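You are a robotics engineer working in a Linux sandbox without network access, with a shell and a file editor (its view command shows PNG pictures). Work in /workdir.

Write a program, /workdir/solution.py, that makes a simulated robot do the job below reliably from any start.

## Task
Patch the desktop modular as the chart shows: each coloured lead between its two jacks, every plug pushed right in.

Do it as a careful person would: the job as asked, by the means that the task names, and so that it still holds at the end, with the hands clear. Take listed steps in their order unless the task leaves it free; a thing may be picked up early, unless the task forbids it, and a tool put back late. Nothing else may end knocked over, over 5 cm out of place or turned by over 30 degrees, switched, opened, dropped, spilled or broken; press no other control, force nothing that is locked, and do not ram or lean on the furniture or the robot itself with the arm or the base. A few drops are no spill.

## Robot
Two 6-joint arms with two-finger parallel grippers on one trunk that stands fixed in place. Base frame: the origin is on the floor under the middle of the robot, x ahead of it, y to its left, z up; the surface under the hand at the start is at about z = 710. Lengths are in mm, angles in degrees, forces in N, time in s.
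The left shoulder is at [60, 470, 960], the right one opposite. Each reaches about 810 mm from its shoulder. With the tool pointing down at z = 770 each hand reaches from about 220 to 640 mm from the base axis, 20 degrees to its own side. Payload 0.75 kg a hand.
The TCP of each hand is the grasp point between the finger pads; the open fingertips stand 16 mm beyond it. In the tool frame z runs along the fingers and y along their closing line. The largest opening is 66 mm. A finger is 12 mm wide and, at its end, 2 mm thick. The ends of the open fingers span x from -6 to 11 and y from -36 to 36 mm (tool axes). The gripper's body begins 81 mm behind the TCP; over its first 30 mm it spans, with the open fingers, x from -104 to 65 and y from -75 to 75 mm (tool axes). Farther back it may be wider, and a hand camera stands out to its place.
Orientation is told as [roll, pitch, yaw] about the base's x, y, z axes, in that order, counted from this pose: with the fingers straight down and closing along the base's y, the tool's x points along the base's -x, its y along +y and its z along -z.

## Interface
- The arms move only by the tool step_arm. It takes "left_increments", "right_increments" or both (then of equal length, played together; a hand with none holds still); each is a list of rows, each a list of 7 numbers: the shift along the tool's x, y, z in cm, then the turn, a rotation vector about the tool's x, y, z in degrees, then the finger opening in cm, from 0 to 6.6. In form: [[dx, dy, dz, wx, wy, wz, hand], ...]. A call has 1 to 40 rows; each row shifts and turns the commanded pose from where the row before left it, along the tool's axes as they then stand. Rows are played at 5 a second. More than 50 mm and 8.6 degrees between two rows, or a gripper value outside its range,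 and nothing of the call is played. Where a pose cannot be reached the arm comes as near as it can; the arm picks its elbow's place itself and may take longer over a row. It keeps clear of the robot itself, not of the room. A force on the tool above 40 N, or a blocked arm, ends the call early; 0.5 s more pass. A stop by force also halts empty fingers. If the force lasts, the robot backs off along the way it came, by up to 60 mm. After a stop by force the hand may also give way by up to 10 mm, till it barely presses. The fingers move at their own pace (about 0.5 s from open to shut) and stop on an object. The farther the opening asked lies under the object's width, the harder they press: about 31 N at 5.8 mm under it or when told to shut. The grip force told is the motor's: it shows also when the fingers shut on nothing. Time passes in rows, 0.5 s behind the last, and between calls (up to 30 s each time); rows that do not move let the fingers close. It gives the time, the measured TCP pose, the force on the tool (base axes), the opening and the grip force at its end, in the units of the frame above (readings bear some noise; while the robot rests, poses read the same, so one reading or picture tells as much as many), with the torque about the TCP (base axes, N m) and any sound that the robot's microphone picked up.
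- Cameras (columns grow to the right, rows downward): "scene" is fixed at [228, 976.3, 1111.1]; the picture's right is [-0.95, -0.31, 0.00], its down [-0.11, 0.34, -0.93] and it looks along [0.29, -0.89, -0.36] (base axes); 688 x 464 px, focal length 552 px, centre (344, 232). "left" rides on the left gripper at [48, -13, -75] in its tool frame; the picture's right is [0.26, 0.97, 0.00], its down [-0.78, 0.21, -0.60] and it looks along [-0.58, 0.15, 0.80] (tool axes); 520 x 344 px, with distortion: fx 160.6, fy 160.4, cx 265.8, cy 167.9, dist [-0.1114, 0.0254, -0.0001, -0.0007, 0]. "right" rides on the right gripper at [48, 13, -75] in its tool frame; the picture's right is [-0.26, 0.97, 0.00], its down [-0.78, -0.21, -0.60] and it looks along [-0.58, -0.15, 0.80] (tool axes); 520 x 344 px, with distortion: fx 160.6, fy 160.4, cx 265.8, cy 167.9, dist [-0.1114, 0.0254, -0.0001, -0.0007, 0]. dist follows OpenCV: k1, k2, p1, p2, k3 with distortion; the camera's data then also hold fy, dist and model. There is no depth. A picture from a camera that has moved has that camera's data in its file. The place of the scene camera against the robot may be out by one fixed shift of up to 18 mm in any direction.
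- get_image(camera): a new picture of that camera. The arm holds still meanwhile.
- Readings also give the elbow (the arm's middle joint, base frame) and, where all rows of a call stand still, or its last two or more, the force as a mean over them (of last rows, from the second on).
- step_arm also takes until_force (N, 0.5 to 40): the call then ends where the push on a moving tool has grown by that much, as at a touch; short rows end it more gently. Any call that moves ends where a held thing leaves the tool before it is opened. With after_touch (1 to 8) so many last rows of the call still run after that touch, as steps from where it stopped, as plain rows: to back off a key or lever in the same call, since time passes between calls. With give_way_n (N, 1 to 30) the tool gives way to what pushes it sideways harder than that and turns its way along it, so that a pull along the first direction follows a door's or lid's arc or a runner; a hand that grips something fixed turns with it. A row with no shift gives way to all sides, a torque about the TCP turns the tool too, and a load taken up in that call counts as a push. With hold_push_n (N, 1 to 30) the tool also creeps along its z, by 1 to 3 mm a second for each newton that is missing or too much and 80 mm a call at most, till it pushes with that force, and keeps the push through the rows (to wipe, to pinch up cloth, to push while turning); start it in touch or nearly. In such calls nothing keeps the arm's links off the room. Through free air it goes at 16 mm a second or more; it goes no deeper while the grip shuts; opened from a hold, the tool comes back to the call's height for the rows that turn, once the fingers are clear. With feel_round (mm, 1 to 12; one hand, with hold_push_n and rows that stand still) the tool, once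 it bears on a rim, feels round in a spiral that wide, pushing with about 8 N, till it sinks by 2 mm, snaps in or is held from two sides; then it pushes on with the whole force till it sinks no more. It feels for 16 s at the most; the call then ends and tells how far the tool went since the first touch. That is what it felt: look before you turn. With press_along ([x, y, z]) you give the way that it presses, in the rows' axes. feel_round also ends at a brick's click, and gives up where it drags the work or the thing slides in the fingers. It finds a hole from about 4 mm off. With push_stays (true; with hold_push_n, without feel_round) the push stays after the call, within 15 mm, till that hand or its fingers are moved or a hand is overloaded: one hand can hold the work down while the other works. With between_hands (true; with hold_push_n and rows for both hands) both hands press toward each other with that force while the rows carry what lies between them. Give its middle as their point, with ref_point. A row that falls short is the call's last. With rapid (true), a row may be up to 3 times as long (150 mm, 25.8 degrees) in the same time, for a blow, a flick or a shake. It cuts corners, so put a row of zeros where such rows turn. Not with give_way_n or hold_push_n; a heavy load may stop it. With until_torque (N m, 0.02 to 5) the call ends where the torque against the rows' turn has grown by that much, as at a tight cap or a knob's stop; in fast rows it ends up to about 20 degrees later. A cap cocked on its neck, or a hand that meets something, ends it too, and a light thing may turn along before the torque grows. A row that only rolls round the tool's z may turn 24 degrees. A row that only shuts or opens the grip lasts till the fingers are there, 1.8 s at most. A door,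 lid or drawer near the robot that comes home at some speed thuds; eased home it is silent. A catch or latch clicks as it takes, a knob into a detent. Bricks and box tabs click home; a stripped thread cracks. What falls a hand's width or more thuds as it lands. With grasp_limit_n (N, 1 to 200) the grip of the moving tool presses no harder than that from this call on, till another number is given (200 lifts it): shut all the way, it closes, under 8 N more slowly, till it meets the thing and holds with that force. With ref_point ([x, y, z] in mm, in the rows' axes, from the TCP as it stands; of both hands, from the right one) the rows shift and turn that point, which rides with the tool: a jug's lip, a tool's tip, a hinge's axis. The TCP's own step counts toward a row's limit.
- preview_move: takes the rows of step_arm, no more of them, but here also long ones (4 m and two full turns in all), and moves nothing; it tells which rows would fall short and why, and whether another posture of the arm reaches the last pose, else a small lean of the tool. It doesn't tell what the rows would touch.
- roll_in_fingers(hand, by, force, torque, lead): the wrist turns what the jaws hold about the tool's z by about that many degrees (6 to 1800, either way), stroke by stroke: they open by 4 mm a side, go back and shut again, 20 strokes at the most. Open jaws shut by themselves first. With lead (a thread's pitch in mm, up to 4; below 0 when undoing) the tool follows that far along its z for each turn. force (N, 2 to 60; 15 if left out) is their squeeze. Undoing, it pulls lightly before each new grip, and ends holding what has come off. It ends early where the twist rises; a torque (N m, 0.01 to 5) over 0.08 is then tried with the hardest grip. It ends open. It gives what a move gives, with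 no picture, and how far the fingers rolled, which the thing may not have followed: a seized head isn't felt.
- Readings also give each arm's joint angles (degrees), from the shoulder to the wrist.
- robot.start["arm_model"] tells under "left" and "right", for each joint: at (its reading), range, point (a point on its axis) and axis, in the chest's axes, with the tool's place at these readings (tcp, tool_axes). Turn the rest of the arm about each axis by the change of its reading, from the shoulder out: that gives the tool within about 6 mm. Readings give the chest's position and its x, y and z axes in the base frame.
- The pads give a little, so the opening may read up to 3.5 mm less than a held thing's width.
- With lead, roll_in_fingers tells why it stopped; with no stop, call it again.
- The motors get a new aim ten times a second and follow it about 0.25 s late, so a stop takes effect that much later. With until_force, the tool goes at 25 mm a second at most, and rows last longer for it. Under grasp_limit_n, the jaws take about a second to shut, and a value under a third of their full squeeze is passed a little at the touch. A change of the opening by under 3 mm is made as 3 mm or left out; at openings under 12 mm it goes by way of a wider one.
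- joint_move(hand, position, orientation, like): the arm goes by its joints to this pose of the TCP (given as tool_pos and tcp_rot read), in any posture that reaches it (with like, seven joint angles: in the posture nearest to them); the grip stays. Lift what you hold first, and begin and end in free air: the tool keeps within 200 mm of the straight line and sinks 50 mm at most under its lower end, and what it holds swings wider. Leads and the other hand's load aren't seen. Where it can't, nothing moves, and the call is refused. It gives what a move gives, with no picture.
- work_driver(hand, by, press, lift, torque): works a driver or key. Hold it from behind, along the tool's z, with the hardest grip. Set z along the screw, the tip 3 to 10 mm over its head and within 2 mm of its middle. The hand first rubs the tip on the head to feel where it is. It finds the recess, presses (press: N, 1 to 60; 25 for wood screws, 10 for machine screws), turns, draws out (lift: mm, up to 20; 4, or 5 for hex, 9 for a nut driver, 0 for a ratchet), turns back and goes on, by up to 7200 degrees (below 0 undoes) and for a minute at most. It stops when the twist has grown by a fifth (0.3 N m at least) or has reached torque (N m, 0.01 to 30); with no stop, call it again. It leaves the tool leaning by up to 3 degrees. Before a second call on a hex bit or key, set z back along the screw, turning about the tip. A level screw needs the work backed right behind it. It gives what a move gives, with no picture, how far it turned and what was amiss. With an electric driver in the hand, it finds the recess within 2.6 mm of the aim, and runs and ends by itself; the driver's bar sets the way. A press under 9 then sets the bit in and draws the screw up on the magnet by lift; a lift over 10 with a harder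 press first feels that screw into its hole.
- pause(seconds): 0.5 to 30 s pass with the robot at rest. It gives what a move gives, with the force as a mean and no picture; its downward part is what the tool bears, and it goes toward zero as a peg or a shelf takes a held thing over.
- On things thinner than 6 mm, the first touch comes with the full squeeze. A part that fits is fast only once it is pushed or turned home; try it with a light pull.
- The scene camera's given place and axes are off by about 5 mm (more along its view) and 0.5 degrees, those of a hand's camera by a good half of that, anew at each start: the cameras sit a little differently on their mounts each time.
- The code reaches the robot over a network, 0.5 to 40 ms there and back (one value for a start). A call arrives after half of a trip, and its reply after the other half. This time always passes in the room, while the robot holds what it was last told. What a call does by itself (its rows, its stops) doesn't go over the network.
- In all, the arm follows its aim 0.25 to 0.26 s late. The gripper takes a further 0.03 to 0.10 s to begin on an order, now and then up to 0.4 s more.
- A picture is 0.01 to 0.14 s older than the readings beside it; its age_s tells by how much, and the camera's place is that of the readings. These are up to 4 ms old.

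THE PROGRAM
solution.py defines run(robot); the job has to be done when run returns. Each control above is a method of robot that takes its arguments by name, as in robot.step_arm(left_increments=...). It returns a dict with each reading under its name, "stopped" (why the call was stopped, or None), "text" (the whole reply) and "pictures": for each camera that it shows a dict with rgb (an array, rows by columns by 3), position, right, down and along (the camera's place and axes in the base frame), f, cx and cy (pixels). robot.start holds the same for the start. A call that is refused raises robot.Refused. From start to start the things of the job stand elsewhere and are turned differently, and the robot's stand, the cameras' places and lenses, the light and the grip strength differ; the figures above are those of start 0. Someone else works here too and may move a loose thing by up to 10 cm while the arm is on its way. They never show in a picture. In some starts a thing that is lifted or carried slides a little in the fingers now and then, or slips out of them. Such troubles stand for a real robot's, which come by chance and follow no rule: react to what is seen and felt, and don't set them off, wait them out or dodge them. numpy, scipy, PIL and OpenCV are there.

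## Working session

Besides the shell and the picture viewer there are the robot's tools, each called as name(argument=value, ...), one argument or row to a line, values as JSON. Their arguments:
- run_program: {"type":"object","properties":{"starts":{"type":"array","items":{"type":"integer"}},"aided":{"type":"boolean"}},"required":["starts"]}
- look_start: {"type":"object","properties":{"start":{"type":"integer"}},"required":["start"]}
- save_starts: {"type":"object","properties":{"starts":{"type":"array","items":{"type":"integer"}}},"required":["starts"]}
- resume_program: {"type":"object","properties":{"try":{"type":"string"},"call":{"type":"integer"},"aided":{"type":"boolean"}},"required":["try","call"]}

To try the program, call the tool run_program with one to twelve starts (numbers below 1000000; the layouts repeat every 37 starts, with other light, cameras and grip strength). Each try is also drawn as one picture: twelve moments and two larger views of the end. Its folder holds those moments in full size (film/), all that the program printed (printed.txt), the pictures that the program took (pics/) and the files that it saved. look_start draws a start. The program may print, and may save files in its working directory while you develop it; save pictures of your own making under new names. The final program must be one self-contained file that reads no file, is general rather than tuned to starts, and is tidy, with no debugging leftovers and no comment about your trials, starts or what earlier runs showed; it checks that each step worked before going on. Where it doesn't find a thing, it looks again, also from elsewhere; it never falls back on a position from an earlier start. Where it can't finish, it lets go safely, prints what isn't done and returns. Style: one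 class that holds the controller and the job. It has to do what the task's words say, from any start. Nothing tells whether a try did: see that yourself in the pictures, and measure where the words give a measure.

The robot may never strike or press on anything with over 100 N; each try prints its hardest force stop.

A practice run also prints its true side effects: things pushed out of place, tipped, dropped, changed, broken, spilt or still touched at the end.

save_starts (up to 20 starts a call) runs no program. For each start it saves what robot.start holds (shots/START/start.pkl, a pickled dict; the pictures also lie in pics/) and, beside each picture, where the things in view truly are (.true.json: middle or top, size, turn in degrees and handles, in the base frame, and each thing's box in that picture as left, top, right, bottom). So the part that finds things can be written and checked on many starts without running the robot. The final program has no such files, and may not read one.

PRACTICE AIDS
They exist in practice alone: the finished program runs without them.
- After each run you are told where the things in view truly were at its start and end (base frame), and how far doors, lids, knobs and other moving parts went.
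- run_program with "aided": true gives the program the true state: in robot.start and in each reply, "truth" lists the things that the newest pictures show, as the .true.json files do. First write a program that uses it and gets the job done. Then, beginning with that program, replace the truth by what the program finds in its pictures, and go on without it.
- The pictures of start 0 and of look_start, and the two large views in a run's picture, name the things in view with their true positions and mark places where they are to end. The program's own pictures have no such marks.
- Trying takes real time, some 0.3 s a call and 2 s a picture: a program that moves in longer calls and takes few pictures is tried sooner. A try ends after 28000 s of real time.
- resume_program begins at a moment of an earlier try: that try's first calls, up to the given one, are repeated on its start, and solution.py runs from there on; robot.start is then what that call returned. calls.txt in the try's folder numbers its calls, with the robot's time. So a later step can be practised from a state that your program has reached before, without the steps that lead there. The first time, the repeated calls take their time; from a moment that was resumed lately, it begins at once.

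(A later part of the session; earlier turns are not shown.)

View /workdir/v.png

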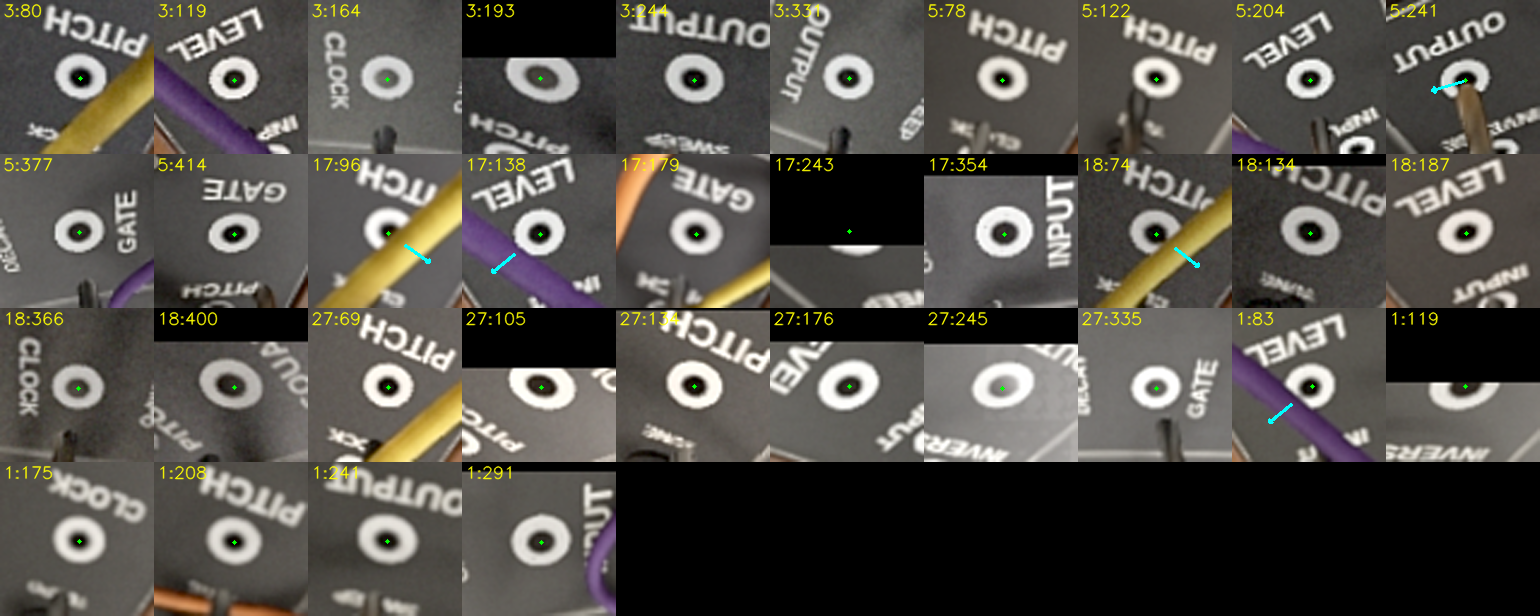

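```bash
cd /workdir && ls && wc -l src/*.py
```

```text
base.py
cal_006_start10.pkl
cal_006_start47.pkl
cam.py
common.py
dev10.py
dev_all.py
dev_cfg.py
dev_h1.py
dev_many.py
dev_push.py
dev_state.py
dev_survey.py
dev_wrap.py
dev_x.py
dl.py
exp1.py
exp2.py
exp3.py
exp4.py
exp5.py
exp6.py
job.py
kin.py
kin_.py
lg.sh
lg2.sh
mk.sh
mkres.py
montage.py
pics
rings.py
runs
shots
solution.py
src
src_ctx3
src_ctx4
src_ctx5
start0
t_cab.py
t_cal.py
t_cal2.py
t_cal3.py
t_calls.py
t_chart.py
t_col.py
t_cross.py
t_cue.py
t_det.py
t_dim.py
t_fric.py
t_fric2.py
t_fric3.py
t_fric4.py
t_fric5.py
t_fric6.py
t_h2.py
t_hold.py
t_hold2.py
t_hov.py
t_k.py
t_k2.py
t_k3.py
t_k4.py
t_lev.py
t_many.py
t_model.py
t_or.py
t_plan.py
t_pnp.py
t_push.py
t_recal.py
t_reg.py
t_reg2.py
t_rep.py
t_stiff.py
t_tau.py
t_v.py
t_worst.py
v
v.png
  304 src/10_head.py
  170 src/20_vision.py
  504 src/30_class.py
  214 src/40_plugs.py
  197 src/50_plan.py
  339 src/60_job.py
 1728 total
```

```bash
cd /workdir && cat src/10_head.py src/20_vision.py
```

```text
"""Patch a desktop modular as its chart shows, with two arms and their hand cameras.

Lengths are in mm, angles in degrees, forces in N, all in the robot's base frame.
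A pose is a pair (position, matrix whose columns are the axes).
A jack is a pair (column from the left, row from the back).
"""
import collections
import functools
import itertools
import warnings
from types import SimpleNamespace

import cv2
import numpy as np
from scipy import ndimage
from scipy.optimize import least_squares
from scipy.spatial.transform import Rotation

HANDS = ("left", "right")
SIDE = {"left": 1, "right": -1}
OTHER = {"left": "right", "right": "left"}
UP = np.array([0.0, 0.0, 1.0])

# The arms. The left one is the mirror image of the right one.
SHOULDER = np.array([60.0, -470.0, 960.0])
UPPER_ARM = np.array([59.55, 0.0, 300.0])
FOREARM, HAND_LENGTH = 300.0, 199.7
JOINT_RANGE = np.array([[-175, 175], [-104, 70], [2, 178], [-175, 175], [-105, 126], [-175, 175]], float)
MIRROR = np.diag([1.0, -1.0, 1.0])
FLANGE = np.array([[0.0, 0.0, 1.0], [0.0, 1.0, 0.0], [-1.0, 0.0, 0.0]])
TOOL_DOWN = np.diag([-1.0, 1.0, -1.0])
WIDE_OPEN = 66.0
# How far a motor's aim has to lead its joint to bear the weight, and how much more to overcome friction.
WEIGHT_LAG = np.array([0.0, -1.15, -0.4, 0.0, 0.0, 0.0])
FRICTION_LAG = np.array([0.15, 0.88, 0.38, 0.24, 0.26, 0.15])
# The motors act like springs, in N m for each degree that a joint lags.
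STIFFNESS = np.array([1.0, 4.8, 4.2, 1.3, 1.9, 1.0])
# Likely size of an arm's errors: six joint offsets, then the shift and the turn of its camera.
ERROR_SIZE = np.array([1.2, 1.0, 1.0, 2.5, 2.0, 2.5, 3, 3, 4, 0.3, 0.3, 0.3])

# The modular, in its own frame: the origin lies on the panel amid the jacks.
JACKS = [(column, row) for column in range(6) for row in range(3)]
JACK_PLACES = np.array([[(1 - row) * 42.0, (2.5 - column) * 62.0, 0.0] for column, row in JACKS])
KNOB_PLACES = np.array([[90.0, (2.5 - column) * 62.0, 0.0] for column in range(6)])
BEFORE_JACKS = KNOB_PLACES * [0, 1, 1] - [84, 0, 0]
CASE_LOW, CASE_HIGH = np.array([-72.0, -202.0, -60.0]), np.array([127.0, 202.0, 3.0])
PANEL_LOW, PANEL_HIGH = np.array([-70.0, -187.0]), np.array([124.0, 187.0])
CASE_HEIGHT = 34.0
DESK_Z = 710.0
STAND_LOW, STAND_HIGH = np.array([-400.0, -750.0, 0.0]), np.array([200.0, 750.0, 835.0])
DESK_LOW, DESK_HIGH = np.array([270.0, -700.0]), np.array([810.0, 700.0])


def turn(vector):
    """Matrix of a rotation vector."""
    return cv2.Rodrigues(np.radians(np.asarray(vector, float)))[0]


def turn_vector(matrix):
    return Rotation.from_matrix(matrix).as_rotvec(degrees=True)


def about_x(angle):
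    return turn([angle, 0, 0])


def about_y(angle):
    return turn([0, angle, 0])


def about_z(angle):
    return turn([0, 0, angle])


def unit(vector):
    vector = np.asarray(vector, float)
    return vector / np.maximum(np.linalg.norm(vector, axis=-1, keepdims=True), 1e-9)


def length(vector):
    return np.linalg.norm(vector, axis=-1)


def heading(vector):
    return np.degrees(np.arctan2(vector[1], vector[0]))


def wrap(angle):
    return (angle + 180) % 360 - 180


def swing(start, end):
    """The smallest rotation that takes one direction to another."""
    axis = np.cross(unit(start), unit(end))
    return turn(unit(axis) * np.degrees(np.arctan2(length(axis), unit(start) @ unit(end))))


def arm_frames(hand, joints):
    """Elbow, wrist, TCP and tool axes at six joint angles."""
    axes = about_z(joints[0]) @ about_y(joints[1])
    elbow = SHOULDER + axes @ UPPER_ARM
    axes = axes @ about_y(joints[2] - 90)
    wrist = elbow + FOREARM * axes[:, 0]
    axes = axes @ about_x(joints[3]) @ about_y(joints[4]) @ about_x(joints[5]) @ FLANGE
    tcp = wrist + HAND_LENGTH * axes[:, 2]
    if hand == "left":
        return MIRROR @ elbow, MIRROR @ wrist, MIRROR @ tcp, MIRROR @ axes @ MIRROR
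    return elbow, wrist, tcp, axes


def forward(hand, joints):
    return arm_frames(hand, joints)[2:]


def inverse(hand, position, axes, spare_reach=6.0, spare_angle=5.0):
    """The postures that reach a pose, with something to spare."""
    if hand == "left":
        position, axes = MIRROR @ position, MIRROR @ axes @ MIRROR
    wrist = position - HAND_LENGTH * axes[:, 2] - SHOULDER
    span, upper = length(wrist), length(UPPER_ARM)
    if not 120 < span < upper + FOREARM - spare_reach:
        return []
    rise = np.degrees(np.arcsin(wrist[2] / span))
    at_shoulder = np.degrees(np.arccos((upper ** 2 + span ** 2 - FOREARM ** 2) / (2 * upper * span)))
    at_wrist = np.degrees(np.arccos((FOREARM ** 2 + span ** 2 - upper ** 2) / (2 * FOREARM * span)))
    waist = heading(wrist)
    shoulder = 90 - rise - at_shoulder - np.degrees(np.arctan2(UPPER_ARM[0], UPPER_ARM[2]))
    elbow = 90 - rise + at_wrist - shoulder
    rest = (about_z(waist) @ about_y(shoulder + elbow - 90)).T @ axes @ FLANGE.T
    bend = np.degrees(np.arccos(np.clip(rest[0, 0], -1, 1)))
    first = np.degrees(np.arctan2(rest[1, 0], -rest[2, 0]))
    last = np.degrees(np.arctan2(rest[0, 1], rest[0, 2]))
    postures = [np.array([waist, shoulder, elbow, first, bend, last]),
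                np.array([waist, shoulder, elbow, wrap(first + 180), -bend, wrap(last + 180)])]
    return [q for q in postures
            if np.all(q > JOINT_RANGE[:, 0] + spare_angle) and np.all(q < JOINT_RANGE[:, 1] - spare_angle)]


def posed(hand, joints, position, axes):
    """The posture with a pose, next to a posture that nearly has it."""
    joints = np.array(joints, float)

    def offset(pose, origin):
        return np.concatenate([pose[0] - origin[0], 170 * cv2.Rodrigues(pose[1] @ origin[1].T)[0][:, 0]])

    for _ in range(3):
        now = forward(hand, joints)
        slopes = 10 * np.column_stack([offset(forward(hand, joints + change), now) for change in 0.1 * np.eye(6)])
        joints += np.linalg.solve(slopes.T @ slopes + 0.05 * np.eye(6), slopes.T @ offset((position, axes), now))
    return joints


def tool_point(hand, joints, point):
    tcp, axes = forward(hand, joints)
    return tcp + axes @ point


def lead_per_newton(hand, joints, point):
    """How far each motor's aim has to lead for a point of the tool to push with 1 N along each base axis."""
    slopes = [tool_point(hand, joints + change, point) - tool_point(hand, joints - change, point) for change in np.eye(6) / 2]
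    return np.degrees(slopes) / 1000 / STIFFNESS[:, None]


def placed(hand, joints, position, point=(0, 0, 0), tolerance=1.0):
    """The posture with the same wrist angles that brings a point of the tool nearest to a position."""
    joints = np.array(joints, float)
    for _ in range(8):
        now = tool_point(hand, joints, point)
        if length(position - now) < tolerance:
            break
        slopes = np.column_stack([tool_point(hand, joints + change, point) - now for change in np.eye(6)[:3]])
        joints[:3] += np.clip(np.linalg.solve(slopes.T @ slopes + 0.1 * np.eye(3), slopes.T @ (position - now)), -15, 15)
        joints[:3] = np.clip(joints[:3], [-170, -95, 22], [170, 65, 170])
    return joints


def rows_needed(start, end, stride, twist):
    """How many rows of a length and an angle lie between two poses."""
    return max(length(end[0] - start[0]) / stride, length(turn_vector(start[1].T @ end[1])) / twist)


def finger_section(opening, z):
    """Corners of the cut through one finger at a depth z along the tool."""
    back = np.clip((16 - z) / 64, 0, 1)
    xs = (-6 - 16 * back, 7 + 21 * back)
    ys = (opening / 2, opening / 2 + 2.5 + 22 * back)
    return np.array([[x, y, z] for x in xs for y in ys])


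def block(xs, ys, zs):
    return np.array(list(itertools.product(xs, ys, zs)), float)


@functools.lru_cache
def finger_points(opening):
    corners = np.concatenate([finger_section(opening, z) for z in range(16, -70, -7)])
    one = np.concatenate([corners, corners * [0, 1, 1]])
    return np.concatenate([one, one @ MIRROR])


BODY_POINTS = np.concatenate([
    block((-28, 0, 27), np.arange(-50, 51, 10), (-68, -79, -90)),
    block((-17, 0, 17), (-75, -63, 63, 75), (-68, -79, -90)),
    block((-100, -88, -74, -60), (-21, -7, 7, 21), (-96,)),
    block((-104, -82, -60), (-21, -7, 7, 21), (-108, -120, -132)),
    block((45, 55, 65), (-24, -12, 0, 12, 24), (-74, -85, -95)),
    block((-35, 0, 35), (-35, 0, 35), (-115, -140, -170, -200, -225))])


def box_distance(points, low, high):
    """Signed distance of points from a box."""
    out = np.maximum(low - points, points - high)
    return length(np.maximum(out, 0)) + np.minimum(out.max(-1), 0)


def post_distance(points, feet, radius, height):
    """Signed distance of points from the nearest of some upright posts."""
    offset = points[:, None] - feet
    out = np.stack([length(offset[..., :2]) - radius, offset[..., 2] - height], -1)
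    return (length(np.maximum(out, 0)) + np.minimum(out.max(-1), 0)).min(1)


def camera_place(hand):
    return np.array([48.0, -13.0 * SIDE[hand], -74.5])


def project(view, points):
    """Pixels of points; those outside the camera's field land far off the picture."""
    local = (np.asarray(points, float) - view.position) @ view.axes
    depth = np.maximum(local[..., 2], 1e-3)
    x, y = np.clip(local[..., 0] / depth, -4, 4), np.clip(local[..., 1] / depth, -4, 4)
    r2 = x * x + y * y
    k1, k2, p1, p2, k3 = view.distortion
    radial = 1 + r2 * (k1 + r2 * (k2 + r2 * k3))
    u = x * radial + 2 * p1 * x * y + p2 * (r2 + 2 * x * x)
    v = y * radial + 2 * p2 * x * y + p1 * (r2 + 2 * y * y)
    return np.stack([u, v], -1) * view.focal + view.centre


def rays(view, pixels):
    matrix = np.array([[view.focal[0], 0, view.centre[0]], [0, view.focal[1], view.centre[1]], [0, 0, 1]])
    flat = cv2.undistortPointsIter(np.asarray(pixels, float).reshape(-1, 1, 2), matrix, view.distortion,
                                   None, None, (3, 40, 1e-6)).reshape(-1, 2)
    return unit(np.column_stack([flat, np.ones(len(flat))]) @ view.axes.T)


def pick_up(image, pixels):
    """Values of an image at a list or table of pixels; zero off the picture."""
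    table = pixels.astype(np.float32).reshape(-1, pixels.shape[-2], 2)
    values = cv2.remap(image, table, None, cv2.INTER_LINEAR)
    return values.reshape(pixels.shape[:-1] + image.shape[2:])


def level_grid(low, high, z, pitch=1.0):
    x, y = np.meshgrid(np.arange(low[0], high[0], pitch), np.arange(low[1], high[1], pitch), indexing="ij")
    return np.stack([x, y, np.full_like(x, z)], -1)


def shifted(image, down, right):
    return cv2.warpAffine(image, np.float32([[1, 0, -right], [0, 1, -down]]), image.shape[1::-1],
                          borderMode=cv2.BORDER_REPLICATE)


def find_rings(view, low, high, z):
    """Places of the bright jack rings that a picture shows in a level rectangle."""
    grid = level_grid(low, high, z)
    pixels = project(view, grid)
    bright = cv2.GaussianBlur(np.log(pick_up(view.rgb, pixels).mean(-1) + 25), (0, 0), 0.8)
    contrast = np.sort([shifted(bright, 5.5 * c, 5.5 * s) - shifted(bright, 10.5 * c, 10.5 * s)
                        for c, s in ((np.cos(a), np.sin(a)) for a in np.arange(12) * np.pi / 6)], axis=0)
    mean = contrast.mean(0)
    free = ndimage.minimum_filter(pick_up(view.free, pixels), 21, mode="constant") > 0.99
    peaks = free & (mean == ndimage.maximum_filter(mean, 9)) & (contrast[:4].mean(0) > 0.22)
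    places = []
    for i, j in zip(*np.nonzero(peaks)):
        offset = [0.5 * (a - c) / min(a - 2 * b + c, -1e-6) for a, b, c in (mean[i - 1:i + 2, j], mean[i, j - 1:j + 2])]
        places.append(grid[i, j] + [*offset, 0])
    return np.array(places).reshape(-1, 3)


def match_grid(expected, bare, seen, reach):
    """Pair expected points with seen ones, allowing for a shift within reach and a little skew.

    Nothing should be seen at the bare points. Gives the indices into both lists and the shift of the middle.
    """
    points = np.concatenate([expected, bare])
    wanted = np.arange(len(points)) < len(expected)
    basis = np.column_stack([(points - expected.mean(0)) / 100, np.ones(len(points))])
    offsets = seen[None] - points[:, None]
    best, result = 0, ([], [], np.zeros(2))
    for anchor, index in zip(*np.nonzero(length(offsets[wanted]) <= reach)):
        field = np.tile(offsets[anchor, index], (len(points), 1))
        for radius, limit in ((80, 13), (140, 11), (400, 9), (400, 5)) if reach > 10 else ((400, 3),):
            misses = length(offsets - field[:, None])
            near = wanted & (misses.min(1) < limit) & (length(points - points[anchor]) < radius)
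            normal = basis[near].T @ basis[near] + np.diag([0.05, 0.05, 1e-6])
            warp = np.linalg.solve(normal, basis[near].T @ offsets[near, misses.argmin(1)[near]])
            field = basis @ warp
        left = length(offsets - field[:, None]).min(1)
        score = (np.sum(1 - np.minimum(left[near] / 5, 1) ** 2) - np.sum(left[~wanted] < 10)
                 - length(warp[2]) / reach - np.sum(warp[:2] ** 2) / 400)
        if score > best:
            best, result = score, (np.nonzero(near)[0], misses.argmin(1)[near], warp[2])
    return result

# The chart leans back on its stand and draws the panel at full size. In its own frame
# x runs up the sheet from the desk, y to the left and z out of the sheet.
CHART_LEAN = 30.0
CHART_DOTS = np.concatenate([JACK_PLACES, KNOB_PLACES * [0.955, 1, 1]]) * 0.99 + [140, 0, 0]
CHART_LOW, CHART_HIGH = np.array([0.0, -211.0, -200.0]), np.array([304.0, 211.0, 0.0])

# Colours as (log red - log green, log blue - log green) against white.
COLOURS = {"yellow": (0.12, -0.64), "orange": (0.49, -0.45), "red": (0.66, -0.12),
           "purple": (0.27, 0.46), "blue": (-0.24, 0.36), "green": (-0.36, -0.35)}
WOOD = np.array([0.26, -0.38])

# A plug, along its axis from its middle toward its tip.
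PLUG_BACK, BARREL_BACK, BARREL_MIDDLE, PLUG_TIP = -41.0, -29.0, -13.5, 40.0
BARREL_RADIUS = 7.0
GRIP_AT = -19.0
PLUG_OPENING = 26.0
PLUG_POINTS = np.arange(-40, 41, 10.0)
# How deep the tip is in a jack when the plug just stands in it, and when it is home.
STANDING, HOME = 12.0, 30.0
CABLE_RADIUS = 2.5
# How far apart two jacks may be for one lead, and how far from a jack a lead's loose end can stay.
LEAD_SPAN, LEAD_DRAG = 275.0, 310.0


def tint(rgb):
    logs = np.log(rgb + 10)
    return np.stack([logs[..., 0] - logs[..., 1], logs[..., 2] - logs[..., 1]], -1)


def colour_map(tints, colour, wood=None):
    """From 0 to 1, how much tints are a lead's colour rather than another's, grey or wood."""
    wanted = np.array(COLOURS[colour])
    rivals = [np.array(value) for name, value in COLOURS.items() if name != colour] + [np.zeros(2)]
    ramps = [1.2 * ((tints - rival) @ (wanted - rival)) / np.sum((wanted - rival) ** 2) for rival in rivals]
    for rival in () if wood is None else (wood, 1.4 * wood):
        gap = max(length(wanted - rival), 0.15)
        ramps.append(((tints - rival) @ unit(wanted - rival) - 0.015) / (gap * np.clip(2 * gap, 0.55, 0.85)))
    return np.clip(np.min(ramps, axis=0), 0, 1).astype(np.float32)


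def plug_template():
    """Sample points on and beside a plug, as (along, across, toward the camera), and their groups."""
    def on(along, radius, across):
        return [(s, x * radius, radius * np.sqrt(1 - x * x)) for s in along for x in across]

    def beside(along, across):
        return [(s, x * side, 0) for s in along for x in across for side in (-1, 1)]

    barrel, shaft = np.linspace(-27.5, 0.5, 8), np.linspace(15, 38, 6)
    groups = {"barrel": on(barrel, 7, (-0.8, -0.4, 0, 0.4, 0.8)), "by barrel": beside(barrel, (8.5, 11)),
              "relief": on((-39, -36, -33, -31), 4, (-0.5, 0, 0.5)), "by relief": beside((-39, -36), (6.5, 9)),
              "cable": on((-44, -48, -52), 2.5, (-0.4, 0.4)), "by cable": beside((-46, -51), (5.5,)),
              "collar": on((4, 7, 10), 5, (-0.6, 0, 0.6)),
              "shaft": on(shaft, 3.2, (-0.5, 0, 0.5)), "by shaft": beside(shaft, (5.5, 7.5)) + on((43, 46), 2, (-0.5, 0.5))}
    members = np.repeat(np.eye(len(groups)), [len(group) for group in groups.values()], axis=0)
    return list(groups), np.concatenate(list(groups.values())), members / members.sum(0)


PARTS, TEMPLATE, PART_MEANS = plug_template()


def plug_outline():
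    """Pairs of points just inside and just outside a plug's edges, with the weights of their paint and their metal."""
    pairs = []
    for along, radius, weights in ((np.linspace(-9, 0, 5), 7.0, (0.2, 0)), ((4.5, 7, 9.5), 5.7, (0, 0.1)),
                                   (np.linspace(18, 36, 7), 2.9, (0, 0.2))):
        pairs += [((s, side * (radius - 0.9), 0), (s, side * (radius + 0.9), 0), np.array(weights) / 2 / len(along))
                  for s in along for side in (-1, 1)]
    for x in np.linspace(-0.6, 0.6, 5):
        rim = 7 * x, 7 * np.sqrt(1 - x * x)
        pairs += [((0.9, *rim), (2.7, *rim), (0.25 / 5, 0)), ((38.6 - x * x, 2.2 * x, 2.4), (41.0 - x * x, 2.2 * x, 2.4), (0, 0.25 / 5))]
    return [np.array(column, float) for column in zip(*pairs)]


INSIDE, OUTSIDE, EDGE_WEIGHTS = plug_outline()
PAINTED = np.array([(s, x, np.sqrt(49 - x * x)) for s in np.linspace(-27, 0.5, 12) for x in (-3.5, 0, 3.5)])
UNPAINTED = np.array([(s, x, 6) for s in (4, 6, 8) for x in (-3, 0, 3)] + [(s, 0, 1) for s in (-38, -40)]
                     + [(s, x, 0) for s in (-9, -4) for x in (-8.5, 8.5)], float)
METAL = np.array([(s, x, 2.5) for s in np.linspace(6, 38, 17) for x in (-1, 1)])
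BEYOND = np.array([(s, x, 2.5) for s in np.linspace(41.5, 50, 5) for x in (-1, 1)])


def on_plugs(view, centres, axes, points):
    """Pixels of points given as (along, across, toward the camera), for many plug poses."""
    across = unit(np.cross(axes, centres - view.position))
    return project(view, centres[:, None] + points @ np.stack([axes, across, np.cross(axes, across)], 1))


def near_plug_evidence(view, centres, axes):
    """For a plug close to the camera and above wood: how well its paint, its metal and its outline are seen."""
    painted, unpainted, metal, beyond = (pick_up(view.cues, on_plugs(view, centres, axes, points)).mean(1)
                                         for points in (PAINTED, UNPAINTED, METAL, BEYOND))
    inside, outside = (pick_up(view.contrasts, on_plugs(view, centres, axes, points)) for points in (INSIDE, OUTSIDE))
    return (painted[:, 1] - unpainted[:, 1], metal[:, 2] - 0.5 * beyond[:, 2],
            np.sum(np.tanh(1.5 * (inside - outside)) * EDGE_WEIGHTS, axis=(1, 2)))


def sample_plug(view, centres, axes):
    """For many plug poses: by part, how much of it is in sight and the mean of each of the picture's cues."""
    values = pick_up(view.cues, on_plugs(view, centres, axes, TEMPLATE))
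    sight = values[..., 0] @ PART_MEANS
    means = [(values[..., k] * values[..., 0]) @ PART_MEANS / (sight + 1e-3) for k in range(1, values.shape[-1])]
    return [dict(zip(PARTS, table.T)) for table in [sight] + means]


def loose_plug_evidence(view, centres, axes):
    """How well a picture shows a painted barrel, a dark relief and a bare shaft, and how much of them it sees."""
    sight, paint, grey, light = sample_plug(view, centres, axes)

    def seen(*parts):
        return np.minimum(2.5 * np.min([sight[part] for part in parts], axis=0), 1)

    barrel = paint["barrel"] - 0.8 * paint["by barrel"] - 0.4 * paint["collar"] - 0.3 * paint["shaft"]
    darker = 0.6 * light["barrel"] + 0.4 * np.minimum(light["by relief"], light["barrel"] + 0.4) - light["relief"]
    relief = np.tanh(darker / 0.6) + 0.6 * paint["cable"] - 0.9 * paint["by cable"] - 0.3 * paint["relief"]
    metal = (0.35 * grey["collar"] + 0.65 * grey["shaft"] - grey["by shaft"]
             + 0.5 * grey["by shaft"] * np.tanh((light["shaft"] - light["by shaft"]) / 0.4))
    return (barrel * seen("barrel", "by barrel"), relief * seen("barrel", "relief", "by relief"),
            metal * seen("collar", "shaft", "by shaft"), seen("barrel", "by barrel"))


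def loose_plug_score(views, centres, axes):
    barrel, relief, metal, seen = np.sum([loose_plug_evidence(view, centres, axes) for view in views], axis=0)
    return (barrel + 0.4 * relief + 0.5 * metal) / np.maximum(seen, 0.5 * len(views) + 0.5)


def climb(score, start, spread, rounds=7, tries=160):
    """Maximise a score of many parameter sets by sampling ever closer around the best."""
    draws = np.random.default_rng(0).standard_normal((rounds, tries, len(start)))
    draws[:, 0] = 0
    best, spread = np.array(start, float), np.array(spread, float)
    for draw in draws:
        values = best + draw * spread
        scores = score(values)
        leaders = values[np.argsort(-scores)[:tries // 10]]
        best, spread = leaders[:4].mean(0), 0.35 * spread + 0.65 * leaders.std(0)
    return best, float(score(best[None])[0])


def direction(yaw, pitch):
    yaw, pitch = np.radians(yaw), np.radians(pitch)
    return np.stack([np.cos(yaw) * np.cos(pitch), np.sin(yaw) * np.cos(pitch), np.sin(pitch) + 0 * yaw], -1)


def hold_axes(axis, outward, tilt):
    """Tool axes for holding a plug from the outward side, with the hand leaning toward its cable by a tilt."""
    sin, cos = np.sin(np.radians(tilt)), np.cos(np.radians(tilt))
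    x, z = cos * axis + sin * outward, sin * axis - cos * outward
    return np.column_stack([x, np.cross(z, x), z])


def hold_at(centre, axis):
    """How a plug with about this centre and axis in the tool's frame lies between the fingers."""
    tilt = np.degrees(np.arctan2(axis[2], axis[0]))
    centre, axis = centre * [1, 0, 1], direction(0.0, tilt)
    return SimpleNamespace(pad=centre + GRIP_AT * axis, axis=axis, centre=centre, values=np.array([tilt, 0.0, 0, 0, 0]))


def make_hold(tilt, standing):
    """How a plug is to lie in the tool's frame when it is taken off the desk, or out of a jack."""
    reach = 8.0 if standing else 16 - (6.5 - 6 * np.sin(np.radians(abs(tilt)))) / np.cos(np.radians(tilt))
    axis = direction(0.0, tilt)
    return hold_at(reach * UP - GRIP_AT * axis, axis)



def is_firm(hold):
    """Whether a measured hold is good enough to put the plug in a jack with."""
    return 8 < hold.values[0] < 64 and -11 < hold.values[1] < 7 and hold.edges > 0.5
```

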